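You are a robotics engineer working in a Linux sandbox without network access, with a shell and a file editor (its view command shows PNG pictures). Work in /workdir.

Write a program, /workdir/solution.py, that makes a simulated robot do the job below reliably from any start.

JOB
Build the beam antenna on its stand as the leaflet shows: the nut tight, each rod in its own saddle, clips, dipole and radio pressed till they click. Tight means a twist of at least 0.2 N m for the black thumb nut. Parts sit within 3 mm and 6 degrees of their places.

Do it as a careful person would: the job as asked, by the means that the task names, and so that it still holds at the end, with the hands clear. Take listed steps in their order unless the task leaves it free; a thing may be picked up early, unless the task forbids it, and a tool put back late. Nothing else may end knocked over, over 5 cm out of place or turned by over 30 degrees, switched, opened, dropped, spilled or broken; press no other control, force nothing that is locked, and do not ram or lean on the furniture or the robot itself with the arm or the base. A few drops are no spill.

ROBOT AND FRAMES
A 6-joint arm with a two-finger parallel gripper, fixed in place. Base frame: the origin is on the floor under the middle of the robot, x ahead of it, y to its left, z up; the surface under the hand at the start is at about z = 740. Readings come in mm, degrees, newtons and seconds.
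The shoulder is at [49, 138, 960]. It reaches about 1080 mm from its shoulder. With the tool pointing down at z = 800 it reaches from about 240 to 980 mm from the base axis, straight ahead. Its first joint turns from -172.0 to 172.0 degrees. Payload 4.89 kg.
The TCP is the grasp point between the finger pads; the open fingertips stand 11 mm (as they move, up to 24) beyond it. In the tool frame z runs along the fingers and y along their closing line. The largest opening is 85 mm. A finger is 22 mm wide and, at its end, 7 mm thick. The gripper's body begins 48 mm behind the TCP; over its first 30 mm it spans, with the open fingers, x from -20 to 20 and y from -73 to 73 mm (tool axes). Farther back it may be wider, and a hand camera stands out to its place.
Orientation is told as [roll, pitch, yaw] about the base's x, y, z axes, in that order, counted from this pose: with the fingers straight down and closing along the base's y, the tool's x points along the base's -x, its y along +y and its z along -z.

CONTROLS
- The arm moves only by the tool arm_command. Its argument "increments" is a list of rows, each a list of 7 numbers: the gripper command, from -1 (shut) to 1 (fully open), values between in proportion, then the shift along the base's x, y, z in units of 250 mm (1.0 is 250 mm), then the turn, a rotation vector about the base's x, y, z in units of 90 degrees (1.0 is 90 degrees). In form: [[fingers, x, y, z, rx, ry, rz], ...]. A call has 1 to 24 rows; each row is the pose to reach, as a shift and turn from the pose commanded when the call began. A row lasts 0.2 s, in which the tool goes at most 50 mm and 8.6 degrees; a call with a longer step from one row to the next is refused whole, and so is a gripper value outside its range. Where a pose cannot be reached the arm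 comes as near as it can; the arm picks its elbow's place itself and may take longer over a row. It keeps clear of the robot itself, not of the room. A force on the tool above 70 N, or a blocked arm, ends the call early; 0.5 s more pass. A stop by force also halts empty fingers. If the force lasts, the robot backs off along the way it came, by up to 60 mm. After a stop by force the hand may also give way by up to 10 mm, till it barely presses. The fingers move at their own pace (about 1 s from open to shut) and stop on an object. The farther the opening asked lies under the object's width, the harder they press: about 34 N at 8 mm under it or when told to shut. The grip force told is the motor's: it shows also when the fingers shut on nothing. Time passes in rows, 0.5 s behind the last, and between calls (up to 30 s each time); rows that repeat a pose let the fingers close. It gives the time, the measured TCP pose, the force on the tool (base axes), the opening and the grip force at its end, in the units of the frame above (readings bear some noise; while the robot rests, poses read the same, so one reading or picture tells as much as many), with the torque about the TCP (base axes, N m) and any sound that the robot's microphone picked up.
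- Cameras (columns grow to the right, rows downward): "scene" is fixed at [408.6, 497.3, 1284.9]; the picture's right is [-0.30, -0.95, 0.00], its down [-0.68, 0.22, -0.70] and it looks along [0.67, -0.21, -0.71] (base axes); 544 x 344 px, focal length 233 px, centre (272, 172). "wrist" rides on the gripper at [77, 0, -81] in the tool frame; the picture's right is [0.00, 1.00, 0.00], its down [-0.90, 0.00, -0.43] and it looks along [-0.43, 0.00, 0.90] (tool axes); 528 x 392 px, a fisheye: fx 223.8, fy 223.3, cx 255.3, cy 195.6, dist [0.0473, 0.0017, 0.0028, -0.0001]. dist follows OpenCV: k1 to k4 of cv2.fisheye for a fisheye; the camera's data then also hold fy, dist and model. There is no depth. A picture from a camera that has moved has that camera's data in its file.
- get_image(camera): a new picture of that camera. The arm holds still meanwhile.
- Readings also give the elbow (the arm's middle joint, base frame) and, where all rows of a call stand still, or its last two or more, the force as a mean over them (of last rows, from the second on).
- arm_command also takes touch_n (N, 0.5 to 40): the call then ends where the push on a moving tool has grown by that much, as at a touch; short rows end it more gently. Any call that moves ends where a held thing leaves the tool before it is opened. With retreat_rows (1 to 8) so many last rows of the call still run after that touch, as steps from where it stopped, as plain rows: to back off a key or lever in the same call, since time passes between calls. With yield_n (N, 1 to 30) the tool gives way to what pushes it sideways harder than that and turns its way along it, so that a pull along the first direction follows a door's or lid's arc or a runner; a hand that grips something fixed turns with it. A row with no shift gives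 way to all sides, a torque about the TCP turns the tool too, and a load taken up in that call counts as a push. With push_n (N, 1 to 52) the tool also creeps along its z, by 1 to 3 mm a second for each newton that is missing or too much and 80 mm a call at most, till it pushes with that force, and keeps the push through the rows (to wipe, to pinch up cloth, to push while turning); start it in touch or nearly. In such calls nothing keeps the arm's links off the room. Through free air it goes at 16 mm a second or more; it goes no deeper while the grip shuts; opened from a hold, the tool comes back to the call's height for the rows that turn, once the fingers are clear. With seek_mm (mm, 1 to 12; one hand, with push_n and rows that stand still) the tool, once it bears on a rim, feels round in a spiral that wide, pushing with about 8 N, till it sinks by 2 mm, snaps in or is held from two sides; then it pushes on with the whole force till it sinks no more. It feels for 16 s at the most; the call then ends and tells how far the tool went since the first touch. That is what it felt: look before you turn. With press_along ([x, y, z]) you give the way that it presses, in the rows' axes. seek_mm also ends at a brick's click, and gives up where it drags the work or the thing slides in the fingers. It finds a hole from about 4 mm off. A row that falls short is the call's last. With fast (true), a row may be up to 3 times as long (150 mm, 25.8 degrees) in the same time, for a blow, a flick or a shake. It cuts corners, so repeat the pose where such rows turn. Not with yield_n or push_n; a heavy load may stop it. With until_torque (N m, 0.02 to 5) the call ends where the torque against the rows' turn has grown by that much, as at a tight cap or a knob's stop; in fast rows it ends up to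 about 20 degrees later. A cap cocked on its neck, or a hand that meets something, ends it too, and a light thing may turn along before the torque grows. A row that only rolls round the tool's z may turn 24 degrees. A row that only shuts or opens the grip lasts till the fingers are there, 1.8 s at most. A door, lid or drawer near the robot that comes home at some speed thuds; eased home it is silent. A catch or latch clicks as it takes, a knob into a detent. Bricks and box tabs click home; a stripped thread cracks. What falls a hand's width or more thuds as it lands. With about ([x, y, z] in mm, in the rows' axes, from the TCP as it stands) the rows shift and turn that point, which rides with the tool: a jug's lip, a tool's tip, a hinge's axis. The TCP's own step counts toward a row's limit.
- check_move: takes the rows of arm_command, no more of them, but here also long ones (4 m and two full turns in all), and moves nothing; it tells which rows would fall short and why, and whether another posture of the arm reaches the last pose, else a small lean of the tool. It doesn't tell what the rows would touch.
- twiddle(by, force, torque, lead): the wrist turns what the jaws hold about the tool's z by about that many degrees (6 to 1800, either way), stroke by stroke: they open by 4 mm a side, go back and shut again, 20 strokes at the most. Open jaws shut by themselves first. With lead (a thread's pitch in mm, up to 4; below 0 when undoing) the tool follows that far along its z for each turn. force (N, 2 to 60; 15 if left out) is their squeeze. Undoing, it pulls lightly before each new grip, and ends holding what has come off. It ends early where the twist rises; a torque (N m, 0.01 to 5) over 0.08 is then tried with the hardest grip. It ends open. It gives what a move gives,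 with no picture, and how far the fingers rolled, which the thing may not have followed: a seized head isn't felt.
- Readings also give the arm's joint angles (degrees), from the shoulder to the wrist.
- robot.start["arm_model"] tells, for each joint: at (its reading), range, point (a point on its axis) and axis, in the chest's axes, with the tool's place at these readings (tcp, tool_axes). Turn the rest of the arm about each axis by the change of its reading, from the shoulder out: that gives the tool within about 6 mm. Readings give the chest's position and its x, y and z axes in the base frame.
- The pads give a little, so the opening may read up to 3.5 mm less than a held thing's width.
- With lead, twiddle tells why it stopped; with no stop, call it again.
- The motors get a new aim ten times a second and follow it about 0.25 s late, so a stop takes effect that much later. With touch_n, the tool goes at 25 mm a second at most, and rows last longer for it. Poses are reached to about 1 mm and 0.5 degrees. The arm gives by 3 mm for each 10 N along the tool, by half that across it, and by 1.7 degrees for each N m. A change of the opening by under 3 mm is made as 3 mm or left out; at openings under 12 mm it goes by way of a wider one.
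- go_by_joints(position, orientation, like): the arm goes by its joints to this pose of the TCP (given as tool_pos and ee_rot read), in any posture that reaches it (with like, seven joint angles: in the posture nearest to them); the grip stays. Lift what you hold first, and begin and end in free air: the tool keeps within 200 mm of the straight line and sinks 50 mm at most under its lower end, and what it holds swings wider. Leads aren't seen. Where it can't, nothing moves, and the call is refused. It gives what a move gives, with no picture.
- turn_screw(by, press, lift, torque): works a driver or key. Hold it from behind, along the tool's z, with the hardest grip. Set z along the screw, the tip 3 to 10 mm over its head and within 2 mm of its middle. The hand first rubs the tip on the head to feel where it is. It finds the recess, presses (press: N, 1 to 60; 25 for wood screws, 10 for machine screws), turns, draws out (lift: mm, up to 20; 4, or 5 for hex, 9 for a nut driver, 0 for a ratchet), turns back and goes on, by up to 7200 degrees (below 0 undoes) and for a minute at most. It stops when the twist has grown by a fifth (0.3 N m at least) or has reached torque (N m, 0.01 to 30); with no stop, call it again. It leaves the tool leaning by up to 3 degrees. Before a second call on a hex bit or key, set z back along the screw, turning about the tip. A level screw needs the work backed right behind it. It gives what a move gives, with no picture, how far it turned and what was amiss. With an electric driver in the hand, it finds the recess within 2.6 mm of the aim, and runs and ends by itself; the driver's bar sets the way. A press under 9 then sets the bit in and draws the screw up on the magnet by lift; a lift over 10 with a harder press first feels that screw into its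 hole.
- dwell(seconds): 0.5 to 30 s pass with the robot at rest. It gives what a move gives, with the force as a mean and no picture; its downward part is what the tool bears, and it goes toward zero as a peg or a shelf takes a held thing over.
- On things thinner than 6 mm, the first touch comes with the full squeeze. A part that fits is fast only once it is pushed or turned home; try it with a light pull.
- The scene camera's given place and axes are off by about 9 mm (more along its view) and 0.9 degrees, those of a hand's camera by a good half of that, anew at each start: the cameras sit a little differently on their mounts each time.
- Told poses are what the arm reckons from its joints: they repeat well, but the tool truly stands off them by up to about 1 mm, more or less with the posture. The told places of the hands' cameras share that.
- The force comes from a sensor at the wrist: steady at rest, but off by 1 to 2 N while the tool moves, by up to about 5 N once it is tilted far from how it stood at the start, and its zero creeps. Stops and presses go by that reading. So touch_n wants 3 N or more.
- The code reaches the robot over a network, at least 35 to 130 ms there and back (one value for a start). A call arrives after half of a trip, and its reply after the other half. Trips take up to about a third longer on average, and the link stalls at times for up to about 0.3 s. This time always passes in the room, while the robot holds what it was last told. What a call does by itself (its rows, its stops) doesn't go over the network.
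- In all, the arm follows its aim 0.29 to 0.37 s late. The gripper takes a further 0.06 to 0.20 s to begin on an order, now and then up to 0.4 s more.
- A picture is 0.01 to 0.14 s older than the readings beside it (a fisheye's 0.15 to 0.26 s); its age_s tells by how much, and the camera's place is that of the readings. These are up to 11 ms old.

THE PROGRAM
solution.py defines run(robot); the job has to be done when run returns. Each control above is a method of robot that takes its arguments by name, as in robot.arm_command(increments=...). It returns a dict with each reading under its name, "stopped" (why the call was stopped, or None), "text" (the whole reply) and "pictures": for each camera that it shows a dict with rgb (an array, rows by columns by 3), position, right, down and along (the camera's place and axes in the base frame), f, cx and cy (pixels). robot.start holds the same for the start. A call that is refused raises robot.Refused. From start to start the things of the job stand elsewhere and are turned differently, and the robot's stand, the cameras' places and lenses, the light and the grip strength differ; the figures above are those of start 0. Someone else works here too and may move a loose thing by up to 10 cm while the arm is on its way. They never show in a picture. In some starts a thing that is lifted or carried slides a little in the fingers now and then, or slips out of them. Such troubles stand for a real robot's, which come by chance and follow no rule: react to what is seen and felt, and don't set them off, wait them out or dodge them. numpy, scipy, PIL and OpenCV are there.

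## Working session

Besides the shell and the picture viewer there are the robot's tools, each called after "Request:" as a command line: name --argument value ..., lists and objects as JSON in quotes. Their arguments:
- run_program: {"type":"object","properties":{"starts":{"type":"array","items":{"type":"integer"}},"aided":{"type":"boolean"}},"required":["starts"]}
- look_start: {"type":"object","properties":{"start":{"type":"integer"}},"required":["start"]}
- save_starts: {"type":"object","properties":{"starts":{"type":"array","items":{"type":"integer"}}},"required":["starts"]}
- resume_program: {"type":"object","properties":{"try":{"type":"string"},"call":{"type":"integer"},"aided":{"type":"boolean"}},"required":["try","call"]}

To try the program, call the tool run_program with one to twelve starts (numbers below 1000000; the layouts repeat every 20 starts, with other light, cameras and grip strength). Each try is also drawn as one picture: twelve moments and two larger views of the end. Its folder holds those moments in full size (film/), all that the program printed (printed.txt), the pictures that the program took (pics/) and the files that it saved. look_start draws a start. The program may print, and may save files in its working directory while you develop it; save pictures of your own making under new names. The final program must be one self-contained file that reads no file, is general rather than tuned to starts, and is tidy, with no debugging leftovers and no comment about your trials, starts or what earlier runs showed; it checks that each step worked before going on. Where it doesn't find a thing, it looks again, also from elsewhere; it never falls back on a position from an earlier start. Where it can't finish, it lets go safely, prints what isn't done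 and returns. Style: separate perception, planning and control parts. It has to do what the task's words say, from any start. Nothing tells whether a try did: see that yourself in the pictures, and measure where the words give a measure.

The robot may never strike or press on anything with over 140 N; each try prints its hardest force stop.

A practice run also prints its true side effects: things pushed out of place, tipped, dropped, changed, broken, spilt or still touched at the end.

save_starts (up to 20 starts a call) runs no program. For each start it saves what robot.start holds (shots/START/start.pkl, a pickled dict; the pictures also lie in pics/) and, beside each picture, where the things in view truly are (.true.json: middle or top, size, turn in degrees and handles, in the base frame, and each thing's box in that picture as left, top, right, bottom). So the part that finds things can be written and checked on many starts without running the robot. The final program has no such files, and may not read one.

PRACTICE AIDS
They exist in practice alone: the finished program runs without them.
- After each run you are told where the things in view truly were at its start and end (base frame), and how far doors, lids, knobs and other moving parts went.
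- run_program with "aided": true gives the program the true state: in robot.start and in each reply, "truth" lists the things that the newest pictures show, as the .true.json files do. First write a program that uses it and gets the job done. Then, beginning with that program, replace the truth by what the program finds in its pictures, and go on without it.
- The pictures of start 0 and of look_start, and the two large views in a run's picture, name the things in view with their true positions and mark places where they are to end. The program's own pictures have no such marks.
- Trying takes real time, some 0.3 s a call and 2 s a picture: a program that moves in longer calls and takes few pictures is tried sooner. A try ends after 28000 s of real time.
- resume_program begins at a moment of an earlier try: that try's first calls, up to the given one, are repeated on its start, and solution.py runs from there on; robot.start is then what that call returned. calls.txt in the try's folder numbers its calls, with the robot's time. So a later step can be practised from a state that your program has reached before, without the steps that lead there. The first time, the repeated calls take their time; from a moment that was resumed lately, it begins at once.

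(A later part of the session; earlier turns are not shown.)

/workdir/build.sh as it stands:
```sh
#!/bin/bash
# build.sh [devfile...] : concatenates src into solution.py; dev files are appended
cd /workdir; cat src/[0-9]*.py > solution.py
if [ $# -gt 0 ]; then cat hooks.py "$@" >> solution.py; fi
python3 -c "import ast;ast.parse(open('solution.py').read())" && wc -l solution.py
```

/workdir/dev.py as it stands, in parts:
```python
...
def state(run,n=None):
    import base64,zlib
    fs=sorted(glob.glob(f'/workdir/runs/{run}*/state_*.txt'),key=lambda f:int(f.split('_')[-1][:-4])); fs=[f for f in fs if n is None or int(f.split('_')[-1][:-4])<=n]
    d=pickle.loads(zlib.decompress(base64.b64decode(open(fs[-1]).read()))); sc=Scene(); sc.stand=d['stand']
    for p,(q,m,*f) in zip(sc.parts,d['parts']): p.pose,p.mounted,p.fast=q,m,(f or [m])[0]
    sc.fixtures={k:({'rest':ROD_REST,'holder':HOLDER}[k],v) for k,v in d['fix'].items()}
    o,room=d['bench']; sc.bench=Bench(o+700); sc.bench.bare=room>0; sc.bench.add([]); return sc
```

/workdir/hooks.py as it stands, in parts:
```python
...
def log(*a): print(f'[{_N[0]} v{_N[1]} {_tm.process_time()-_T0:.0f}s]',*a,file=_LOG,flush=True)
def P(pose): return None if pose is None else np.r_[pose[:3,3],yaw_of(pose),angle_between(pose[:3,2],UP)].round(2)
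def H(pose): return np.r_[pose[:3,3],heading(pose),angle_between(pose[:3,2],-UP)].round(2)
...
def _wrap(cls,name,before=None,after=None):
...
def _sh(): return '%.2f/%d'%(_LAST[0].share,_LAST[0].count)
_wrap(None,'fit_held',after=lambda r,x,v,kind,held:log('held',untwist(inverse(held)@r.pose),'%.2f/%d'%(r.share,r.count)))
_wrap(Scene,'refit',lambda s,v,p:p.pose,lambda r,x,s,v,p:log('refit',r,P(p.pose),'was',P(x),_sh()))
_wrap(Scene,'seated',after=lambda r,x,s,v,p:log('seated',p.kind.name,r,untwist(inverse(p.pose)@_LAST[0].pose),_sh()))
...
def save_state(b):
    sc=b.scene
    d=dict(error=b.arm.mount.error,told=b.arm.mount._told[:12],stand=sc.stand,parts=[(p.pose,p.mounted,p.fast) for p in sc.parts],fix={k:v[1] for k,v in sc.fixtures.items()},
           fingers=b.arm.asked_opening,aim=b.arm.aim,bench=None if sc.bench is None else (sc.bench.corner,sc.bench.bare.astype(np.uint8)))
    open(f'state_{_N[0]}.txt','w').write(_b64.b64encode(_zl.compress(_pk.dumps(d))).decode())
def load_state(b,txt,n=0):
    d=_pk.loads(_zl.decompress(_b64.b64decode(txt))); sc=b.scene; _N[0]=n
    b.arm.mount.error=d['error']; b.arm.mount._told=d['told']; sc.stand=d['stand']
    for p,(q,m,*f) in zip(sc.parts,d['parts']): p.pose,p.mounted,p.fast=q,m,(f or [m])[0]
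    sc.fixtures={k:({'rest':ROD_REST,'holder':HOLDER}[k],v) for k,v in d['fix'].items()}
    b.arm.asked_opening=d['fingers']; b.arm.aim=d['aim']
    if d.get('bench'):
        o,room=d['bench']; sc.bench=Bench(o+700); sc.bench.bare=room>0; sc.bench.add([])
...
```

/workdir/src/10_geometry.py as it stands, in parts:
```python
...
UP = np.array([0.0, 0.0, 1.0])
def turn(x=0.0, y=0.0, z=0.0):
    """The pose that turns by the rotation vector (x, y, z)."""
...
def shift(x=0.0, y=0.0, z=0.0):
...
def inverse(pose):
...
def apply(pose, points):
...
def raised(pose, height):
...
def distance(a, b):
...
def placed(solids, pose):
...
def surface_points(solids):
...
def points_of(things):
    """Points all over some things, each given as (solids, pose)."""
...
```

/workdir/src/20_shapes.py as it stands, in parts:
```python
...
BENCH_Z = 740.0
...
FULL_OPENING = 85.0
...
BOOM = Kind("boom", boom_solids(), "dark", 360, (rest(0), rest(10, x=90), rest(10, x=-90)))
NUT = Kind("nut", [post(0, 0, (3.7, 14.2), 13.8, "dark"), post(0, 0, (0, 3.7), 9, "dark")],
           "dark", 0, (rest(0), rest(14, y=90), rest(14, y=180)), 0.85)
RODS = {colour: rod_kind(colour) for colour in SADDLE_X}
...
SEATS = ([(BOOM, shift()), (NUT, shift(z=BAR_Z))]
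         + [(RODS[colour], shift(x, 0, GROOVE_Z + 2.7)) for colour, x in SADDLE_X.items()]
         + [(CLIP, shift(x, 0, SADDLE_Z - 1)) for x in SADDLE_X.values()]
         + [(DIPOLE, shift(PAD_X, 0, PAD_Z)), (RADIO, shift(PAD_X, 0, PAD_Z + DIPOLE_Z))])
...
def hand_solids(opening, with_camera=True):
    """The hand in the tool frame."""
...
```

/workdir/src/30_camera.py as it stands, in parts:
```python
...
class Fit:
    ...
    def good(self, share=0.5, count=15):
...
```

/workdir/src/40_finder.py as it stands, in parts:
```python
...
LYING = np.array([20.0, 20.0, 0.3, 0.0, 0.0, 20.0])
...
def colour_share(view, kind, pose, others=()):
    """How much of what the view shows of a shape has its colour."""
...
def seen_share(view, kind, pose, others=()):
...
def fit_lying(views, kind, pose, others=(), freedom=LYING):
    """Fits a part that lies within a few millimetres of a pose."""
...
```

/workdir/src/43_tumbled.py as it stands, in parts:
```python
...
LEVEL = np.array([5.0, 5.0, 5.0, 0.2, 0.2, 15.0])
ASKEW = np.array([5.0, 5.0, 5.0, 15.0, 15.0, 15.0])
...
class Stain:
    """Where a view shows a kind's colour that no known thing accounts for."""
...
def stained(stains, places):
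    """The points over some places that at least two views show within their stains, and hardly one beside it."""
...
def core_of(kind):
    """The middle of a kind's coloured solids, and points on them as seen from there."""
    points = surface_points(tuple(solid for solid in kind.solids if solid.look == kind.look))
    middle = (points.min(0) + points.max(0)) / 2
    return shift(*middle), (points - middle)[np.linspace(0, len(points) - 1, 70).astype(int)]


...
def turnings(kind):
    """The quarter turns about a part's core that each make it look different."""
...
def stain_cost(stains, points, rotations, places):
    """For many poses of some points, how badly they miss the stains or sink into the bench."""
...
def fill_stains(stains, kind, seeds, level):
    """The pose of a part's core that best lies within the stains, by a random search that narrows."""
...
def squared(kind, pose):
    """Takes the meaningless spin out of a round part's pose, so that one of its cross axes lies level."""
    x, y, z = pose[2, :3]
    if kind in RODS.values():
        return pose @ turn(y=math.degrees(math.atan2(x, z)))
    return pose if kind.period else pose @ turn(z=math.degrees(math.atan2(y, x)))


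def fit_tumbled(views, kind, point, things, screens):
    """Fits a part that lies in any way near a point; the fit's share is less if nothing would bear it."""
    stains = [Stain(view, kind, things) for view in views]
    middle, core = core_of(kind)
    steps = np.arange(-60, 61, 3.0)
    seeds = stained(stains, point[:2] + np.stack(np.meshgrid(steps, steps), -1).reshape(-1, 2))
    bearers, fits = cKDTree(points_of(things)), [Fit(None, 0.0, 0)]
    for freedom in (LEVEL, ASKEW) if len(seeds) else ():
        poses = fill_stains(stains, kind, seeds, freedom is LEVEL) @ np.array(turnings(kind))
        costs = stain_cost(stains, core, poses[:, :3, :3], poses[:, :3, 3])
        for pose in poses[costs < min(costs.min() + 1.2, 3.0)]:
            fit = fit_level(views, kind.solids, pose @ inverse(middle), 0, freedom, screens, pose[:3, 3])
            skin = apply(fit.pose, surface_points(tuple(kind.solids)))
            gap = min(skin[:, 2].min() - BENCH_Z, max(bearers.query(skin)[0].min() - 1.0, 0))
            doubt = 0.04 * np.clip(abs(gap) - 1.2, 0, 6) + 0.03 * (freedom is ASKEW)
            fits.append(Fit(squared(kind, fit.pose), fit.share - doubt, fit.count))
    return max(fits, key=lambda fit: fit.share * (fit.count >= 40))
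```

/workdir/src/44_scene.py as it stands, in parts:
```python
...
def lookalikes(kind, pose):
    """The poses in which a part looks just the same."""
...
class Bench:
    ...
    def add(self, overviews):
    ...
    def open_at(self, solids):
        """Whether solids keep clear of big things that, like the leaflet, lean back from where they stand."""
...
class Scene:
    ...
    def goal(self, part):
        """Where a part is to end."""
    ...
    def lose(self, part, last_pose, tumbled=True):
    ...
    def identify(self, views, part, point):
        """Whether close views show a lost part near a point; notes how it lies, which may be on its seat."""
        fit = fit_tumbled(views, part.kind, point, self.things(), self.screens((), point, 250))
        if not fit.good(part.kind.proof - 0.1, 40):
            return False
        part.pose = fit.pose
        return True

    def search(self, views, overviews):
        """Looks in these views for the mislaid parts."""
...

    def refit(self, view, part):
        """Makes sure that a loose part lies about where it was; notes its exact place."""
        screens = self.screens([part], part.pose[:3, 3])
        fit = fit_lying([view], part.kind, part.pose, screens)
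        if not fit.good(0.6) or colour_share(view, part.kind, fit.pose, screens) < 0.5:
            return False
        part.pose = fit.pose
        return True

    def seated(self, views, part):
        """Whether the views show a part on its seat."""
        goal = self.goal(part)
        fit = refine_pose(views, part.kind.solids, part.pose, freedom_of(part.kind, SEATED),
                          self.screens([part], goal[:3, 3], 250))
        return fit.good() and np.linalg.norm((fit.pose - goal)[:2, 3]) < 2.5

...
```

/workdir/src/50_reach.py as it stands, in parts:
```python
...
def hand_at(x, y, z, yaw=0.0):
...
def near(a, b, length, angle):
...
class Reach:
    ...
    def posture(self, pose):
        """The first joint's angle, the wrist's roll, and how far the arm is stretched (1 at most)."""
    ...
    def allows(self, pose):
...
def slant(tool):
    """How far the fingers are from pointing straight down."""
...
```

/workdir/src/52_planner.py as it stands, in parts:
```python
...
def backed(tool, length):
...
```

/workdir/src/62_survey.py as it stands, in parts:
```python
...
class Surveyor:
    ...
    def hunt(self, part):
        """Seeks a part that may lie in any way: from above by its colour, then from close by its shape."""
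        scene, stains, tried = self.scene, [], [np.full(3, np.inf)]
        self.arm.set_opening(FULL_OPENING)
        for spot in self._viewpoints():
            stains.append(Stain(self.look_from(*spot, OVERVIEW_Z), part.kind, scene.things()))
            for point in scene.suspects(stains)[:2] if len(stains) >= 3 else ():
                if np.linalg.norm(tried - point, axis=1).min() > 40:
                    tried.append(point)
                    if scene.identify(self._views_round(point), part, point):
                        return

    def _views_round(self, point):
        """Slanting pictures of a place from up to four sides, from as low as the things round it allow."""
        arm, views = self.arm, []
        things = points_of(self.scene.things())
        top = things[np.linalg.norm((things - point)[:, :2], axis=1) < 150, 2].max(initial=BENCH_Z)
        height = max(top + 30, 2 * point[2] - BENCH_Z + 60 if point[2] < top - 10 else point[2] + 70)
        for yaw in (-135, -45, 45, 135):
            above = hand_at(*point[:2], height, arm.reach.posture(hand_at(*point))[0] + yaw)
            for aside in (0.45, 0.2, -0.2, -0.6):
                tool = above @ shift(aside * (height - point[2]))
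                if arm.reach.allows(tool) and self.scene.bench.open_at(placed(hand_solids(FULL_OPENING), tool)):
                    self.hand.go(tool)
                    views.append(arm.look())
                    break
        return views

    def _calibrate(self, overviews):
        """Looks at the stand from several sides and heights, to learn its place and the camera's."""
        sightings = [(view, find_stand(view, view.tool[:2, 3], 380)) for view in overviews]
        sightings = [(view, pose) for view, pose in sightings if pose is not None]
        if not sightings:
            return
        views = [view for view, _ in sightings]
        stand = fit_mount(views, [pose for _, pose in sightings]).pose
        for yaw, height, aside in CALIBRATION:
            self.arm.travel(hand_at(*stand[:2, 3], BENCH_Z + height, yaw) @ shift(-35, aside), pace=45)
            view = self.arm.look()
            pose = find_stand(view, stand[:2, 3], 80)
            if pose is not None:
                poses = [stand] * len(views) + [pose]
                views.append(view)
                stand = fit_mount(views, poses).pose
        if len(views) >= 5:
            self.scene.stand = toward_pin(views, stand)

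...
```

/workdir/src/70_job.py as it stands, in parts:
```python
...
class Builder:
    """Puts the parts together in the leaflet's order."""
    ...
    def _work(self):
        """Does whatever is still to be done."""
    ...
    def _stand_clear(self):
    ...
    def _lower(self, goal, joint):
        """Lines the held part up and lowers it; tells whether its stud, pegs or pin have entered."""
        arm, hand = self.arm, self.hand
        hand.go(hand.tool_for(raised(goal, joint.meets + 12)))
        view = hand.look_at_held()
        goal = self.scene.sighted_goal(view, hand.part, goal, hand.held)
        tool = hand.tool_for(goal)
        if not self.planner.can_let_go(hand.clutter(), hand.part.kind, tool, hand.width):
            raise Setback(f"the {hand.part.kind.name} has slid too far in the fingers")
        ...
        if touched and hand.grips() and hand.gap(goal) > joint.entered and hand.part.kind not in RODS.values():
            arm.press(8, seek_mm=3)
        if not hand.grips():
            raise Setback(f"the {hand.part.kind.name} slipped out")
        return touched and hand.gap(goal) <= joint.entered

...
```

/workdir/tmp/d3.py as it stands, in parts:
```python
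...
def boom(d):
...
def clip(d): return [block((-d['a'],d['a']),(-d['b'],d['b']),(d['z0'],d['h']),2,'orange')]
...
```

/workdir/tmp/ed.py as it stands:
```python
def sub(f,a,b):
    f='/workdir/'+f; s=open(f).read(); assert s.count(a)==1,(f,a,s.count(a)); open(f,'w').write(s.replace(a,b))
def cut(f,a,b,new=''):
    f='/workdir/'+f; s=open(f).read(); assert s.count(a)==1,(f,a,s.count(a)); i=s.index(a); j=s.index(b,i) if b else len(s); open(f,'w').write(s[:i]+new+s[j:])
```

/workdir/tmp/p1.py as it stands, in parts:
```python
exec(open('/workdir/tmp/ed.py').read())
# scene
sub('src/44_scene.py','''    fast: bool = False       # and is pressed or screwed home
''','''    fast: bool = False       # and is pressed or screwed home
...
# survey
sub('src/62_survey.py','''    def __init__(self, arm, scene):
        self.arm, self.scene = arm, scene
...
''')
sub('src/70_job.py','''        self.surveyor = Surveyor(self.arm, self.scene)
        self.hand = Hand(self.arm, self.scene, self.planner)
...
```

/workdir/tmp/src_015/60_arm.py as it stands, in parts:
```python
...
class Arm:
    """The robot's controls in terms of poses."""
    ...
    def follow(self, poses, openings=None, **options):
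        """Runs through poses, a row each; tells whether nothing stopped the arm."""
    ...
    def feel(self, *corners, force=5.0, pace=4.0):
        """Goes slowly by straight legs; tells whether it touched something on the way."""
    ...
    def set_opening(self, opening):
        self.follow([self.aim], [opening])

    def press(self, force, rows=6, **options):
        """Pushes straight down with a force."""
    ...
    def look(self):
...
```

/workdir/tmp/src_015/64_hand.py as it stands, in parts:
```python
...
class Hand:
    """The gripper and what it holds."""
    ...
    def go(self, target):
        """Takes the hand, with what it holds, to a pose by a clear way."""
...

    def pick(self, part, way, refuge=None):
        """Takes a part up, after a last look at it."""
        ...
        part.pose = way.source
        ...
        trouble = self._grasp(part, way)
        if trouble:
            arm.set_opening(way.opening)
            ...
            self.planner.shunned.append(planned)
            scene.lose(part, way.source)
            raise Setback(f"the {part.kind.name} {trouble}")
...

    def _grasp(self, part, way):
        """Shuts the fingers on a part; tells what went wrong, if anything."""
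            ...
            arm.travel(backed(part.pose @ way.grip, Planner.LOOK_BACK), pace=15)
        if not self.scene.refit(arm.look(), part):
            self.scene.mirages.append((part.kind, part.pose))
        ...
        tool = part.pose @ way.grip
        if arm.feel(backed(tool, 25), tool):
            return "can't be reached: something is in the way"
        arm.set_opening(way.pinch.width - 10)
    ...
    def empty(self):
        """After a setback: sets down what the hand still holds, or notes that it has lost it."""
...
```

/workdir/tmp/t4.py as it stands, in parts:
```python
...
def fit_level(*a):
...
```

View /workdir/tmp/a.png

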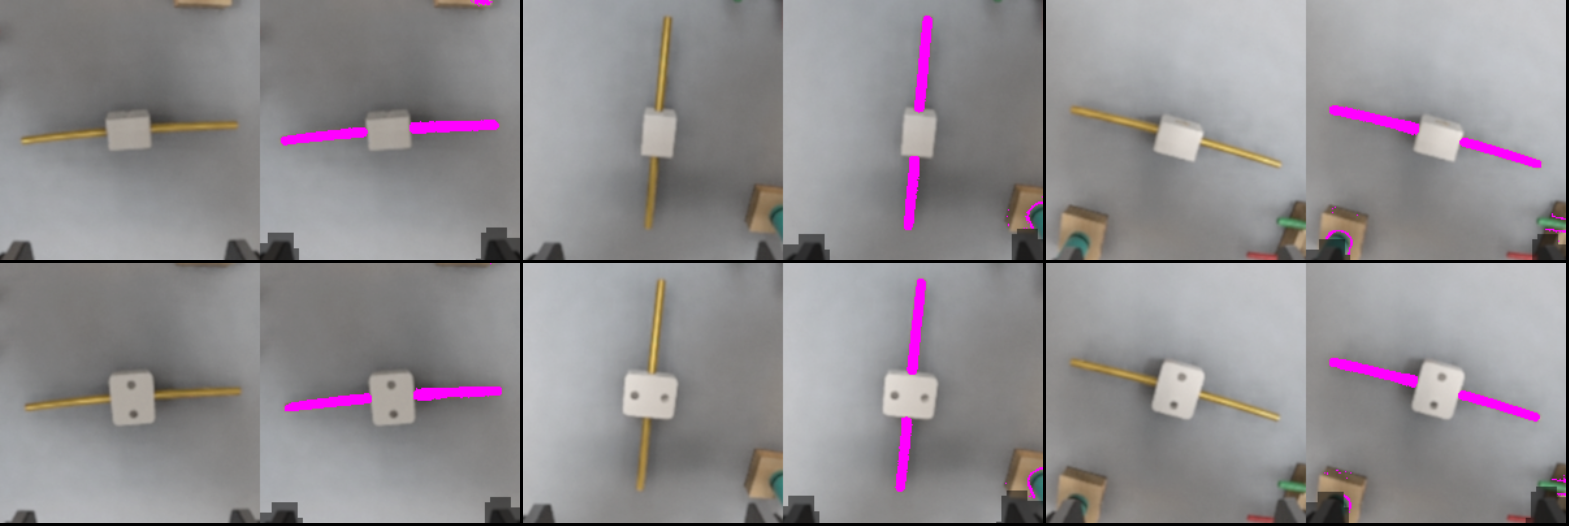

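```bash
cd /workdir && cat > tmp/p2.py <<'F'
exec(open('/workdir/tmp/ed.py').read())
f='src/43_tumbled.py'
sub(f,'''    """The middle of a kind's coloured solids, and points on them as seen from there."""
    points = surface_points(tuple(solid for solid in kind.solids if solid.look == kind.look))
''','''    """The middle of a kind's coloured solids, and points on them as seen from there."""
    points = surface_points(tuple(s for s in kind.solids if s.look == kind.look and s.half.min() > 0.1))
''')
cut(f,'def fit_tumbled(',None,'''def fit_tumbled(views, kind, point, things, screens):
    """Fits a part that lies in any way near a point; the fit's share is less if nothing would bear it."""
    stains = [Stain(view, kind, things) for view in views]
    middle, core = core_of(kind)
    skin = surface_points(tuple(kind.solids))
    steps = np.arange(-60, 61, 3.0)
    seeds = stained(stains, point[:2] + np.stack(np.meshgrid(steps, steps), -1).reshape(-1, 2))
    bearers, fits = cKDTree(points_of(things)), [Fit(None, 0.0, 0)]
    spans = np.array([3, 3, 0, 0, 0, math.degrees(2.5 / np.abs(core).max())])
    for level in (True, False) if len(seeds) else ():
        cores = fill_stains(stains, kind, seeds, level) @ np.array(turnings(kind))
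        costs = stain_cost(stains, core, cores[:, :3, :3], cores[:, :3, 3])
        for pose in cores[costs < min(costs.min() + 1.2, 3.0)] @ inverse(middle):
            freedom, height = LEVEL if level else ASKEW, apply(pose, skin)[:, 2].min() - BENCH_Z
            if level and height < 6:
                freedom, pose = LYING, raised(pose, 0.2 - height)
            fit = fit_level(views, kind.solids, pose, spans, freedom, screens, (pose @ middle)[:3, 3])
            points = apply(fit.pose, skin)
            gap = min(points[:, 2].min() - BENCH_Z, max(bearers.query(points)[0].min() - 1.0, 0))
            doubt = 0.04 * np.clip(abs(gap) - 1.2, 0, 6) + 0.05 * (not level)
            fits.append(Fit(squared(kind, fit.pose), fit.share - doubt, fit.count))
    return max(fits, key=lambda fit: (fit.share - 0.6) * fit.count ** 0.5)

''')
sub(f,'''        return pose @ turn(y=math.degrees(math.atan2(x, z)))
''','''        return pose @ turn(y=math.degrees(math.atan2(x, z)))
''')
F
python3 tmp/p2.py; OMP_NUM_THREADS=1 python3 tmp/t4.py v
```

```text
       0.0 [472.41 213.69 754.04 -60.59  90.  ] [-0.53  0.85 -0.  ] 0.47/116
       0.0 [465.33 225.17 754.04 118.86  90.  ] [ 0.53 -0.85  0.  ] 0.45/124
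       0.2 [ 475.59  221.29  743.68 -148.5     0.01] [0. 0. 1.] 0.62/138
       0.2 [474.08 223.52 758.92  31.27 179.96] [-0.  0. -1.] 0.49/186
       0.0 [473.61 224.63 754.01  38.17  90.  ] [-0.88 -0.48 -0.  ] 0.27/115
       0.2 [471.36 228.15 750.44  31.55  90.09] [ 0.52 -0.85 -0.  ] 0.79/167
       0.0 [461.73 217.91 754.02  38.32  90.  ] [0.87 0.49 0.  ] 0.26/129
       0.2 [478.41 216.66 750.53  31.58  89.91] [-0.52  0.85  0.  ] 0.83/157
       15.0 [478.37 216.74 750.95  31.44  87.96] [-0.52  0.85  0.04] 0.87/158
       15.0 [ 471.33  228.24  751.4  -148.56   92.12] [ 0.52 -0.85 -0.04] 0.82/169
       15.0 [475.12 221.78 754.75  31.53 176.61] [ 0.05 -0.04 -1.  ] 0.56/200
       15.0 [476.14 230.47 744.3   74.08  88.14] [ 0.54 -0.84  0.03] 0.56/128
       15.0 [475.73 221.41 743.72  31.35   1.46] [-0.02 -0.02  1.  ] 0.64/138
       15.0 [483.44 219.17 744.96  77.35  91.95] [-0.54  0.84 -0.03] 0.61/116
clip (3, 4, 5) (array([474.9, 222.4, 750.5]), array([-0.52,  0.85,  0.  ])) 0.78/157 3s truth [475. 222. 748.]
       0.0 [ 473.69   49.56  753.88 -127.82   90.  ] [ 0.25  0.97 -0.  ] 0.36/132
       0.0 [476.95  62.87 753.9   69.29  90.  ] [-0.24 -0.97  0.  ] 0.45/120
       0.2 [480.14  55.07 744.9  165.75   0.07] [-0.  0.  1.] 1.00/138
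       0.2 [480.15  55.1  757.58 -14.22 179.94] [ 0. -0. -1.] 0.99/186
       0.0 [ 487.06   52.89  754.12 -125.94   90.  ] [-0.97  0.24  0.  ] 0.30/116
       0.2 [481.75  61.97 750.93 -13.23  89.93] [-0.23 -0.97  0.  ] 0.58/158
       0.0 [ 473.95   56.16  754.14 -106.99   90.  ] [ 0.97 -0.25 -0.  ] 0.27/128
       0.2 [478.42  48.15 750.34 -13.85  89.97] [0.24 0.97 0.  ] 0.56/169
       15.0 [473.73  50.07 752.3  -98.14  92.37] [ 0.25  0.97 -0.04] 0.46/128
       15.0 [477.09  63.12 751.82  79.78  87.57] [-0.25 -0.97  0.04] 0.51/116
       15.0 [480.32  54.67 744.82 165.87   3.27] [-0.03  0.05  1.  ] 0.99/138
       15.0 [480.05  55.25 757.61 -14.14 177.14] [ 0.02 -0.05 -1.  ] 0.98/186
       15.0 [487.24  52.91 758.17 106.46  88.97] [-0.97  0.23  0.02] 0.37/118
       15.0 [481.88  62.17 748.19 -13.88  83.57] [-0.24 -0.96  0.11] 0.73/170
       15.0 [ 472.83   57.1   744.79 -156.42   90.42] [ 0.96 -0.27 -0.01] 0.35/126
       15.0 [478.63  49.08 749.99 -13.96  96.01] [ 0.24  0.96 -0.1 ] 0.66/183
clip (8, 9, 10) (array([480.2,  55.1, 750.8]), array([ 0., -0., -1.])) 0.86/186 4s truth [480.  55. 746.]
       0.0 [503.1  160.92 754.28  86.92  90.  ] [ 0.71 -0.71 -0.  ] 0.70/123
       0.0 [ 512.59  151.36  754.3  -110.21   90.  ] [-0.7   0.71  0.  ] 0.79/113
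       0.0 [501.28 151.17 754.11  85.47  90.  ] [0.73 0.69 0.  ] 0.41/123
       0.0 [511.05 160.33 754.11  81.    90.  ] [-0.73 -0.69 -0.  ] 0.45/113
       15.0 [ 512.44  151.41  756.16 -115.46   89.79] [-0.7   0.71  0.  ] 0.82/115
       15.0 [502.97 161.03 756.21  87.96  90.47] [ 0.7  -0.71 -0.01] 0.74/123
       15.0 [501.35 152.27 760.37  88.18  92.68] [ 0.71  0.7  -0.05] 0.51/133
       15.0 [511.02 161.67 759.83  88.67  87.25] [-0.71 -0.7   0.05] 0.57/121
clip (13, 14, 15) (array([507.8, 156.1, 754.3]), array([-0.7 ,  0.71,  0.  ])) 0.79/113 2s truth [508. 156. 754.]
       0.0 [ 593.28 -144.04  754.12  -45.76   90.  ] [ 0.71 -0.71  0.  ] 0.57/169
       0.0 [ 604.   -154.89  754.02  134.13   90.  ] [-0.7   0.71 -0.  ] 0.90/170
       0.2 [ 602.26 -153.6   746.8    54.17    0.01] [-0.  0.  1.] 0.25/140
       0.0 [ 596.03 -151.51  753.91  119.05   90.  ] [0.87 0.49 0.  ] 0.20/172
       0.2 [ 596.32 -147.07  760.85 -125.76  180.  ] [-0.  0. -1.] 0.35/144
       0.0 [ 609.13 -142.55  753.87  -49.95   90.  ] [-0.77 -0.64 -0.  ] 0.21/169
       15.0 [ 593.38 -144.07  754.74 -136.97   88.2 ] [ 0.7  -0.71  0.03] 0.55/174
       15.0 [ 603.99 -154.88  754.28   44.36   90.27] [-0.7   0.71 -0.  ] 0.91/170
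       15.0 [ 593.6  -152.75  756.52 -142.3   135.11] [ 0.59  0.38 -0.71] 0.27/175
       15.0 [ 598.14 -141.45  761.35  129.17  145.16] [-0.31 -0.48 -0.82] 0.40/185
       15.0 [ 606.08 -149.04  754.97   59.31   50.22] [-0.47 -0.61  0.64] 0.29/188
       15.0 [ 598.82 -157.41  751.59  -53.89   36.97] [0.41 0.44 0.8 ] 0.28/180
nut (18, 19, 20) (array([ 599. , -149.8,  754. ]), array([-0.7 ,  0.71, -0.  ])) 0.90/170 3s truth [ 599. -150.  753.]
       0.0 [ 604.9  -161.87  753.84 -104.56   90.  ] [ 0.24  0.97 -0.  ] 0.33/176
       0.0 [ 609.53 -142.12  753.83 -101.75   90.  ] [-0.23 -0.97 -0.  ] 0.32/174
       0.2 [ 607.77 -152.53  738.81  168.45    0.01] [-0.  0.  1.] 1.00/144
       0.0 [ 617.15 -156.53  753.82 -114.91   90.  ] [-0.91  0.42  0.  ] 0.32/174
       0.2 [ 607.76 -152.53  756.7   -21.97  179.99] [ 0. -0. -1.] 1.00/144
       0.0 [ 595.92 -151.73  753.87   88.15   90.  ] [ 1.   -0.03 -0.  ] 0.33/173
       15.0 [ 607.39 -155.9   741.1    84.94   21.2 ] [0.03 0.36 0.93] 0.98/168
       15.0 [ 608.12 -156.03  757.6   177.85  156.27] [-0.05  0.4  -0.92] 1.00/168
       15.0 [ 617.81 -154.34  745.28   65.3    70.77] [-0.93  0.16  0.33] 0.53/189
       15.0 [ 607.25 -148.87  741.26   -2.23   23.84] [ 0.05 -0.4   0.91] 1.00/168
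       15.0 [ 595.75 -152.65  748.67  -88.72   89.08] [1.   0.01 0.02] 0.44/173
nut (23, 24, 25) (array([ 607.8, -152.5,  745.9]), array([-0.,  0.,  1.])) 1.00/144 3s truth [ 608. -153.  747.]
       0.0 [ 765.9  -126.48  758.59  173.89   90.  ] [0.1  0.99 0.  ] 0.76/630
       0.0 [ 768.13 -104.03  758.65   21.67   90.  ] [-0.1 -1.   0. ] 0.90/637
       0.2 [ 767.3  -115.28  770.88   84.24  179.89] [-0.  0. -1.] 0.71/680
       0.2 [ 767.26 -115.28  748.21  -95.76    0.13] [ 0. -0.  1.] 0.65/692
       15.0 [ 765.79 -126.29  757.55   86.07   79.99] [0.1  0.98 0.17] 0.77/673
       15.0 [ 768.01 -104.01  759.71  -53.79   90.41] [-0.1  -0.99 -0.01] 0.91/640
       15.0 [ 767.17 -116.74  770.79   84.21  172.52] [ 0.01  0.13 -0.99] 0.71/681
       15.0 [ 767.61 -110.23  749.44  -95.9    26.59] [-0.04 -0.45  0.89] 0.66/737
dipole (28, 29, 30) (array([ 767. , -115.3,  758.7]), array([-0.1, -1. ,  0. ])) 0.87/637 4s truth [ 767. -115.  757.]
       0.0 [ 769.15 -120.11  739.8    84.2     0.  ] [ 0. -0.  1.] 0.77/680
       0.0 [ 768.55 -120.03  761.56  -95.8   180.  ] [-0. -0. -1.] 0.94/676
       0.0 [ 767.64 -131.22  755.47  -61.93   90.  ] [0.1  0.99 0.  ] 0.43/646
       0.0 [ 770.   -108.63  755.61  179.52   90.  ] [-0.11 -0.99  0.  ] 0.41/660
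       15.0 [ 769.63 -108.79  750.39   88.93   89.46] [-0.1  -0.99  0.01] 0.77/642
       15.0 [ 767.36 -131.26  749.82   83.5    86.41] [0.1  0.99 0.06] 0.78/643
       15.0 [ 769.14 -119.27  739.49  -95.83    4.24] [-0.   -0.07  1.  ] 0.76/680
       15.0 [ 768.54 -119.94  762.06   84.2   179.53] [-0.   -0.01 -1.  ] 0.94/676
dipole (33, 34, 35) (array([ 768.6, -120. ,  750.3]), array([-0., -0., -1.])) 0.94/676 3s truth [ 769. -120.  750.]
       0.0 [ 721.07  325.6   749.89 -169.67   90.  ] [ 0.98  0.18 -0.  ] 0.83/114
       0.0 [758.58 333.14 749.92  14.75  90.  ] [-0.98 -0.2   0.  ] 0.65/127
       15.0 [727.66 335.25 777.34 102.62 136.2 ] [ 0.69 -0.1  -0.72] 0.56/117
       15.0 [758.52 331.45 745.41 -81.05  46.12] [-0.72  0.07  0.69] 0.60/150
       15.0 [719.88 326.58 753.71  78.95  97.69] [ 0.98  0.14 -0.13] 0.90/120
radio (65, 66, 67) (array([739.2, 329.4, 751.1]), array([ 0.98,  0.14, -0.13])) 0.85/120 1s truth [734. 329. 750.]
       0.2 [794.87 599.04 785.   -81.18 179.99] [ 0.  0. -1.] 0.50/169
       15.0 [ 755.51  589.96  810.81 -111.33   58.14] [-0.73  0.43  0.53] 1.00/277
red rod (31, 32, 33) (array([755.5, 590. , 810.8]), array([-0.81,  0.01,  0.58])) 0.95/277 1s truth [756. 590. 810.]
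```

```bash
cd /workdir && grep -h -B2 -A6 "seek_mm" runs/015*/log.txt | cut -c1-420 | head -40
```

```text
[228 v40 36s]     arm_com 7 {'touch_n': 4} [720.3  540.1  849.     0.     0.14] F [ 0.2 -0.3 -0.5] T [0.   0.09 0.04] w 28.0 t 482.9 stopped in row 6: the force on the tool changed by as much as was asked; the commanded pose now lies on the row's line, as far along as the tool got
[228 v40 36s] gap 3.95
[229 v40 36s]     arm_com 6 {'push_n': 8, 'seek_mm': 3} [719.5  539.2  846.3    0.01   0.94] F [0.9 1.  0.4] T [0.05 0.09 0.04] w 28.0 t 488.9 the tool went since the first touch: [-0.8, -0.6, 0.2] stopped in row 6: it sank and bears again, or is held from two sides; the commanded pose is now the measured one
[229 v40 36s] gap 1.25
[229 v40 36s] gap 1.07
[230 v40 36s]     arm_com 8 {'push_n': 18} [719.6  539.4  845.1    0.01   0.99] F [-2.8 -1.8 17.5] T [-0.06  0.14  0.03] w 28.0 t 491.1 heard: snap
[231 v40 36s]     arm_com 5 {'push_n': 1.5} [719.7  539.4  845.2    0.01   0.78] F [0.5 0.2 2.3] T [-0.02  0.07  0.03] w 28.0 t 492.8
[232 v40 36s]     arm_com 1  [719.6  539.2  844.6    0.01   0.78] F [ 0.2 -0.2 -0.3] T [0.01 0.03 0.05] w 35.5 t 494.4
[233 v40 36s]     arm_com 6  [718.9  538.8  894.3    0.01   0.78] F [-0.2 -0.2 -1. ] T [ 0.01 -0.04  0.02] w 35.5 t 496.3
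--
[244 v43 37s]     arm_com 7 {'touch_n': 4} [721.1 429.9 850.1  -0.    0.1] F [-0.4 -0.6  0. ] T [0.08 0.06 0.06] w 28.0 t 514.1 stopped in row 5: the force on the tool changed by as much as was asked; the commanded pose now lies on the row's line, as far along as the tool got
[244 v43 37s] gap 4.73
[245 v43 37s]     arm_com 6 {'push_n': 8, 'seek_mm': 3} [720.4  429.3  846.7    0.     0.72] F [0.  0.2 0.8] T [ 0.07 -0.06  0.03] w 28.0 t 519.8 the tool went since the first touch: [-0.7, -0.7, 0.2] stopped in row 6: it sank and bears again, or is held from two sides; the commanded pose is now the measured one
[245 v43 37s] gap 1.33
[245 v43 37s] gap 1.39
[246 v43 37s]     arm_com 8 {'push_n': 18} [720.2  429.9  845.4    0.     0.76] F [-3.5 -1.4 17.4] T [-0.08  0.09  0.02] w 28.0 t 522.0 heard: snap
[247 v43 37s]     arm_com 5 {'push_n': 1.5} [720.2  429.8  845.4    0.     0.81] F [2.5 2.2 1.6] T [ 0.02 -0.07  0.02] w 28.0 t 523.7
[248 v43 37s]     arm_com 1  [720.2  429.9  845.4    0.     0.58] F [-0.1 -0.6 -0.4] T [ 0.07 -0.02  0.02] w 35.5 t 525.4
[249 v43 37s]     arm_com 6  [719.4  429.   894.     0.     0.67] F [ 0.6 -0.9 -1. ] T [0.12 0.07 0.01] w 35.5 t 527.2
--
[78 v20 29s]     arm_com 15 {'touch_n': 4} [620.3 290.9 828.3  90.2   0.1] F [-0.9 -0.5 -1.3] T [ 0.06  0.01 -0.02] w 20.0 t 154.0 stopped in row 12: the force on the tool changed by as much as was asked; the commanded pose now lies on the row's line, as far along as the tool got
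[78 v20 29s] gap 6.95
[79 v20 29s]     arm_com 6 {'push_n': 8, 'seek_mm': 3} [620.1  290.9  821.4   88.6    0.71] F [ 0.9 -0.8  0.3] T [0.08 0.1  0.02] w 20.0 t 159.6 the tool went since the first touch: [-0.2, 0.1, 0.1] stopped in row 6: it sank and bears again, or is held from two sides; the commanded pose is now the measured one
[79 v20 29s] gap 0.05
[80 v20 29s]     arm_com 1  [620.1  290.9  821.5   88.6    0.71] F [ 0.3 -0.1  0.3] T [0.   0.06 0.  ] w 26.8 t 161.3
[81 v20 29s]     arm_com 6  [618.9  290.5  870.8   88.6    0.71] F [-0.2 -0.3  0. ] T [ 0.04 -0.03 -0.01] w 26.8 t 163.2
[82 v21 29s] seated boom True [ 0.23  0.05  0.04 -0.    0.   -1.41] 0.87/198
[82 v21 29s] boom now [619.99 290.61 795.01 -91.4    0.  ] 0.87/198
[82 v21 29s] MOUNT nut [ 661.63 -178.74  739.97    0.      0.  ]
--
[237 v42 37s]     arm_com 7 {'touch_n': 4} [624.1  440.5  849.8   -1.2    0.32] F [-0.8  0.  -0.8] T [-0.04 -0.11  0.  ] w 28.0 t 477.6 stopped in row 6: the force on the tool changed by as much as was asked; the commanded pose now lies on the row's line, as far along as the tool got
[237 v42 37s] gap 4.42
[238 v42 37s]     arm_com 6 {'push_n': 8, 'seek_mm': 3} [623.3  439.5  847.    -1.6    0.72] F [0.  0.2 0.4] T [ 0.06 -0.05  0.01] w 28.0 t 482.5 the tool went since the first touch: [-0.7, -0.8, 0.3] stopped in row 6: it sank and bears again, or is held from two sides; the commanded pose is now the measured one
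[238 v42 37s] gap 1.62
[238 v42 37s] gap 1.31
[239 v42 37s]     arm_com 8 {'push_n': 18} [623.5  439.6  845.6   -1.6    0.72] F [-4.1 -1.3 18.3] T [-0.22  0.13  0.  ] w 28.0 t 484.8 heard: snap
[240 v42 37s]     arm_com 5 {'push_n': 1.5} [623.6  439.7  845.6   -1.6    0.58] F [ 0.2  0.6 -0.1] T [-0.1   0.03  0.  ] w 28.0 t 486.4
[241 v42 37s]     arm_com 1  [623.5  439.7  845.6   -1.6    0.58] F [-0.5  0.4 -0.1] T [-0.07 -0.06 -0.01] w 35.6 t 487.5
[242 v42 37s]     arm_com 6  [623.   438.4  895.7   -1.6    0.58] F [-0.9 -0.1 -0.2] T [ 0.   -0.12 -0.01] w 35.2 t 489.3
--
```

```bash
cd /workdir && cat > tmp/p3.py <<'F'
exec(open('/workdir/tmp/ed.py').read())
f='src/43_tumbled.py'
sub(f,'''            freedom, height = LEVEL if level else ASKEW, apply(pose, skin)[:, 2].min() - BENCH_Z
            if level and height < 6:
                freedom, pose = LYING, raised(pose, 0.2 - height)
            fit = fit_level(views, kind.solids, pose, spans, freedom, screens, (pose @ middle)[:3, 3])
            points = apply(fit.pose, skin)
            gap = min(points[:, 2].min() - BENCH_Z, max(bearers.query(points)[0].min() - 1.0, 0))
            doubt = 0.04 * np.clip(abs(gap) - 1.2, 0, 6) + 0.05 * (not level)
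            fits.append(Fit(squared(kind, fit.pose), fit.share - doubt, fit.count))
    return max(fits, key=lambda fit: (fit.share - 0.6) * fit.count ** 0.5)
''','''            guesses.append((pose, LEVEL if level else ASKEW, 0.04 if level else 0.08))
            height = apply(pose, skin)[:, 2].min() - BENCH_Z
            if level and height < 12:
                guesses.append((raised(pose, 0.2 - height), LYING, 0.0))
    for pose, freedom, doubt in guesses:
        fit = fit_level(views, kind.solids, pose, spans, freedom, screens, (pose @ middle)[:3, 3])
        points = apply(fit.pose, skin)
        gap = min(points[:, 2].min() - BENCH_Z, max(bearers.query(points)[0].min() - 1.0, 0))
        doubt += 0.04 * np.clip(abs(gap) - 1.2, 0, 6)
        fits.append(Fit(squared(kind, fit.pose), fit.share - doubt, fit.count))
    return max(fits, key=lambda fit: (fit.share - 0.6) * fit.count ** 0.5)
''')
sub(f,"bearers, fits = cKDTree(points_of(things)), [Fit(None, 0.0, 0)]","bearers, guesses, fits = cKDTree(points_of(things)), [], [Fit(None, 0.0, 0)]")

f='src/44_scene.py'
sub(f,'''        part.pose = fit.pose
        return True

    def search(''','''        part.pose, goal = fit.pose, self.goal(part)
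        part.mounted = (part is self.boom or self.boom.mounted) and any(
            near(pose, raised(goal, 2.0), 5.0, 6.0 if part.kind.period else 17.0) for pose in lookalikes(part.kind, fit.pose))
        if part.mounted:
            part.pose, part.fast = raised(goal, 5.0 * (part.kind is NUT)), part.kind is BOOM or part.kind in RODS.values()
        return True

    def search(''')
cut(f,'    def refit(self, view, part):','    def seated(','''    def refit(self, views, part):
        """Makes sure that a loose part lies about where it was, unless it is hidden; notes its exact place."""
        screens = self.screens([part], part.pose[:3, 3])
        views = [view for view in views if seen_share(view, part.kind, part.pose, screens) > 0.35]
        if not views:
            return True
        fit = fit_lying(views, part.kind, part.pose, screens)
        if not fit.good(0.6) or max(colour_share(view, part.kind, fit.pose, screens) for view in views) < 0.5:
            return False
        part.pose = fit.pose
        return True

''')
f='src/62_survey.py'
cut(f,'    def _views_round(self, point):','    def _calibrate(','')
sub(f,'scene.identify(self._views_round(point), part, point)','scene.identify(list(self.hand.views_round(point)), part, point)')
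sub(f,'        self.arm.set_opening(FULL_OPENING)\n','')
f='src/64_hand.py'
cut(f,'    def pick(self, part, way','        if trouble:','''    def views_round(self, point):
        """Yields slanting pictures of a place from up to four sides, from as low as the things round it allow."""
        arm = self.arm
        things = points_of(self.scene.things())
        top = things[np.linalg.norm((things - point)[:, :2], axis=1) < 150, 2].max(initial=BENCH_Z)
        height = max(top + 40, point[2] + 80)
        arm.set_opening(FULL_OPENING)
        for yaw in (45, -45, -135, 135):
            above = hand_at(*point[:2], height, arm.reach.posture(hand_at(*point))[0] + yaw)
            for aside in (0.45, 0.2, -0.2, -0.6):
                tool = above @ shift(aside * (height - point[2]))
                if arm.reach.allows(tool) and self.scene.bench.open_at(placed(hand_solids(FULL_OPENING), tool)):
                    self.go(tool)
                    yield arm.look()
                    break

    def pick(self, part, way, refuge=None):
        """Takes a part up, after a last look at it."""
        arm, scene = self.arm, self.scene
        part.pose = way.source
        views = []
        if slant(part.pose @ way.grip) > 20:
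            views = list(itertools.islice(self.views_round((part.pose @ core_of(part.kind)[0])[:3, 3]), 2))
        planned = way.source @ way.grip
        arm.set_opening(way.opening)
        self.go(backed(planned, way.back))
        trouble = self._grasp(part, way, views)
''')
sub(f,'def _grasp(self, part, way):','def _grasp(self, part, way, views):')
sub(f,'self.scene.refit(arm.look(), part)','self.scene.refit(views or [arm.look()], part)')
sub(f,'''        if arm.feel(backed(tool, 25), tool):
''','''        if arm.feel(backed(tool, 25), tool) and distance(arm.pose, tool) > 2.5:
''')
sub(f,"scene.lose(part, way.source)","scene.lose(part, way.source, part.tumbled)")
sub('src/60_arm.py','self.follow([self.aim], [opening])','self.follow([self.aim], [max(opening, 0.0)])')
sub('src/70_job.py','''            arm.press(8, seek_mm=3)
''','''            arm.press(8, seek_mm=3)
            arm.follow([shift(*(arm.aim - tool)[:3, 3]) @ tool] * 3)
''')
sub('hooks.py',"lambda s,v,p:p.pose,lambda r,x,s,v,p:log('refit',r,P(p.pose),'was',P(x),_sh()))","lambda s,v,p:p.pose,lambda r,x,s,v,p:log('refit',r,P(p.pose),'was',P(x),_sh()))")
F
python3 tmp/p3.py; cat >> hooks.py <<'F'
_ARM=[None]
_wrap(Arm,'look',after=lambda r,x,s:_ARM.__setitem__(0,s))
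_NAMES={'boom':'antenna boom','nut':'black thumb nut','clip':'orange rod clip','dipole':'white dipole block','radio':'teal link radio',**{c+' rod':c+' antenna rod' for c in RODS}}
def truth_of(kind,point=None):
    ts=[t for t in (_ARM[0].robot.img.get('truth') or []) if t['name'].startswith(_NAMES[kind.name]) or _NAMES[kind.name] in t['name']]
    if point is not None: ts=sorted(ts,key=lambda t:np.linalg.norm(np.array(t['centre'])-point))[:1]
    return [(t['centre'],t['yaw'],t['tilt']) for t in ts]
def _idd(r,x,s,vs,p,pt):
    f=_FT[0]
    log('IDENT',p.kind.name,r,'mounted' if p.mounted else '',[v.n for v in vs],pt,None if f.pose is None else (apply(f.pose,core_of(p.kind)[0][:3,3]),f.pose[:3,2]),'%.2f/%d'%(f.share,f.count),'TRUTH',truth_of(p.kind,pt))
_FT=[None]
_wrap(None,'fit_tumbled',after=lambda r,*a:_FT.__setitem__(0,r))
_wrap(Scene,'identify',after=_idd)
_B=[None]
_wrap(Builder,'build',lambda b:_B.__setitem__(0,b))
_wrap(Surveyor,'hunt',lambda s,p:(log('HUNT',p.kind.name,s.scene.lost_at),save_state(_B[0]) if _B[0] else 0))
F
cat > tmp/drop.py <<'F'
# dev: lets each part fall once at a random time of its carry
_RNG=[None]; _DROP=dict(t=None,done=set(),now=0.0,share=1.0,first=0,span=(1.0,7.5))
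_note0=Arm._note
def _note1(s,reply): _note0(s,reply); _DROP['now']=reply['time']
Arm._note=_note1
_grasp0=Hand._grasp
def _grasp1(s,part,*a,**k):
    r=_grasp0(s,part,*a,**k); _DROP['t']=None; i=s.scene.parts.index(part)
    if r is None and i not in _DROP['done'] and i>=_DROP['first'] and _DROP.get('mounting') is part:
        _DROP['done'].add(i)
        if _RNG[0].random()<_DROP['share']: _DROP['t']=_DROP['now']+0.4+_RNG[0].uniform(*_DROP['span'])
    return r
Hand._grasp=_grasp1
_wrap(Builder,'_mount',lambda b,p:_DROP.update(mounting=p))
_follow0=Arm.follow
def _follow1(s,poses,openings=None,**o):
    h=_B[0].hand if _B[0] else None
    if _DROP['t'] and h and h.part and not openings and set(o)<={'touch_n'}:
        k=max(int((_DROP['t']-_DROP['now']-0.3)/0.2),0)
        if k<len(poses):
            _DROP['t']=None; shut=s.asked_opening; ps=(list(poses)+[poses[-1]]*3)[:k+3]
            if not _follow0(s,ps,[shut]*k+[h.width+8]*3,**o) and s.opening<h.width+2:
                _follow0(s,[s.aim],[shut]); s.stop='touch'; return False
            log('DROPPED',h.part.kind.name,H(s.pose))
            _follow0(s,[s.aim]*2,[h.width+8]*2); _follow0(s,[raised(s.aim,25)]*2); _follow0(s,[s.aim],[shut]); s.stop='the held thing left the tool'; s.aim=s.pose
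            return False
    return _follow0(s,poses,openings,**o)
Arm.follow=_follow1
def drop_build(b):
    _B[0]=b; _RNG[0]=np.random.default_rng(int(abs(b.arm.robot.start['pictures']['scene']['position'][0])*1000)+_DROP.get('seed',0)); fails={}
    while True:
        try:
            b.hand.empty(); b._work(); break
        except Setback as e:
            todo=[p for p in b.scene.parts if not p.fast]
            if not todo: break
            p=todo[0]; fails[p]=fails.get(p,0)+1
            if fails[p]>=_DROP.get('tries',3) and b.hand.part is None:
                log('GAVE UP',p.kind.name); print('gave up',p.kind.name)
                if p.kind in (BOOM,NUT): break
                if p.pose is not None: b.scene.fixtures[id(p)]=(p.kind.solids,p.pose)
                b.scene.parts.remove(p); b.scene.parts.insert(0,p) if 0 else None; _DROP['done']={i for i,q in enumerate(b.scene.parts) if q.fast}
            if fails[p]>6: break
        except Exception:
            log('CRASH',_tb.format_exc()); print('crash'); break
    b._stand_clear(); print('dropped',len(_DROP['done']),'undone',[p.kind.name for p in b.scene.parts if not p.fast])
def run(robot):
    drop_build(Builder(robot))
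F
sed -i "s/fix={k:v\[1\] for k,v in sc.fixtures.items()}/fix={k:v[1] for k,v in sc.fixtures.items() if isinstance(k,str)},extra=[(next(i for i,(kk,_) in enumerate(SEATS) if kk.solids is v[0]),v[1]) for k,v in sc.fixtures.items() if not isinstance(k,str)],seats=[next(i for i,(_,st) in enumerate(SEATS) if st is p.seat) for p in sc.parts]/" hooks.py
OMP_NUM_THREADS=1 python3 tmp/t4.py; ./show.sh "print(LV('016',3).truth[1])"; OMP_NUM_THREADS=1 timeout 500 python3 tmp/plan_test.py 1 2 10 2>&1 | tail -12
```

```text
clip (3, 4, 5) (array([475. , 222.2, 748.3]), array([-0.52,  0.85, -0.  ])) 0.78/157 4s truth [475. 222. 748.]
clip (8, 9, 10) (array([480.2,  55.1, 750.8]), array([ 0., -0., -1.])) 0.82/186 5s truth [480.  55. 746.]
clip (13, 14, 15) (array([507.8, 156.1, 754.3]), array([-0.7 ,  0.71,  0.  ])) 0.79/113 3s truth [508. 156. 754.]
nut (18, 19, 20) (array([ 599. , -149.8,  754. ]), array([-0.7 ,  0.71, -0.  ])) 0.90/170 4s truth [ 599. -150.  753.]
nut (23, 24, 25) (array([ 607.7, -152.5,  746.8]), array([-0.,  0.,  1.])) 1.00/144 4s truth [ 608. -153.  747.]
dipole (28, 29, 30) (array([ 767. , -115.3,  758.7]), array([-0.1, -1. ,  0. ])) 0.87/637 4s truth [ 767. -115.  757.]
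dipole (33, 34, 35) (array([ 768.6, -120. ,  750.3]), array([-0., -0., -1.])) 0.94/676 4s truth [ 769. -120.  750.]
radio (65, 66, 67) (array([740.4, 329.2, 749.9]), array([ 0.98,  0.18, -0.  ])) 0.83/114 2s truth [734. 329. 750.]
red rod (31, 32, 33) (array([755.5, 590. , 810.8]), array([-0.81,  0.01,  0.58])) 0.92/277 1s truth [756. 590. 810.]
{'name': 'red antenna rod', 'centre': [609.0, -26.0, 759.0], 'size': [12.0, 12.0, 168.0], 'yaw': -91.0, 'tilt': 90, 'foot_top_z': [752.0, 766.0]}
1 P:clip>103 P:clip>157 P:clip>124 P:clip>176 bo nu re ye gr bl pu cl* cl cl cl* cl di ra 17s
2 P:yell>216 P:clip>78 P:dipo>205 bo* nu re ye gr bl pu cl* cl* cl* cl* cl di ra 12s
10 P:nut>85 P:clip>108 P:clip>307 P:clip>287 P:clip>286 P:dipo>207 bot15 nu re ye gr bl pu cl* cl cl cl cl* di ra 24s
```

```bash
cd /workdir && python3 - <<'F'
exec(open('/workdir/tmp/ed.py').read())
f='tmp/drop.py'
sub(f,"if r is None and i not in _DROP['done'] and","if r is None and part not in _DROP['done'] and")
sub(f,"_DROP['done'].add(i)","_DROP['done'].add(part)")
sub(f,"b.scene.parts.remove(p); b.scene.parts.insert(0,p) if 0 else None; _DROP['done']={i for i,q in enumerate(b.scene.parts) if q.fast}","b.scene.parts.remove(p)")
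sub('hooks.py',"""    for p,(q,m,*f) in zip(sc.parts,d['parts']): p.pose,p.mounted,p.fast=q,m,(f or [m])[0]
""","""    if 'seats' in d: sc.parts=[sc.parts[i] for i in d['seats']]
    for p,(q,m,*f) in zip(sc.parts,d['parts']): p.pose,p.mounted,p.fast=q,m,(f or [m])[0]; p.tumbled=q is None
    sc.lost_at=d.get('lost',[])
""")
sub('hooks.py',"""    b.arm.asked_opening=d['fingers']""","""    for n,(i,q) in enumerate(d.get('extra',[])): sc.fixtures[n]=(SEATS[i][0].solids,q)
    b.arm.asked_opening=d['fingers']""")
sub('hooks.py',"fingers=b.arm.asked_opening,","fingers=b.arm.asked_opening,lost=sc.lost_at,")
sub('dev.py',"""    for p,(q,m,*f) in zip(sc.parts,d['parts']): p.pose""","""    if 'seats' in d: sc.parts=[sc.parts[i] for i in d['seats']]
    sc.lost_at=d.get('lost',[])
    for p,(q,m,*f) in zip(sc.parts,d['parts']): p.pose""")
sub('dev.py',"""    o,room=d['bench']""","""    for n,(i,q) in enumerate(d.get('extra',[])): sc.fixtures[n]=(SEATS[i][0].solids,q)
    o,room=d['bench']""")
F
./build.sh tmp/drop.py
```

```text
2142 solution.py
```

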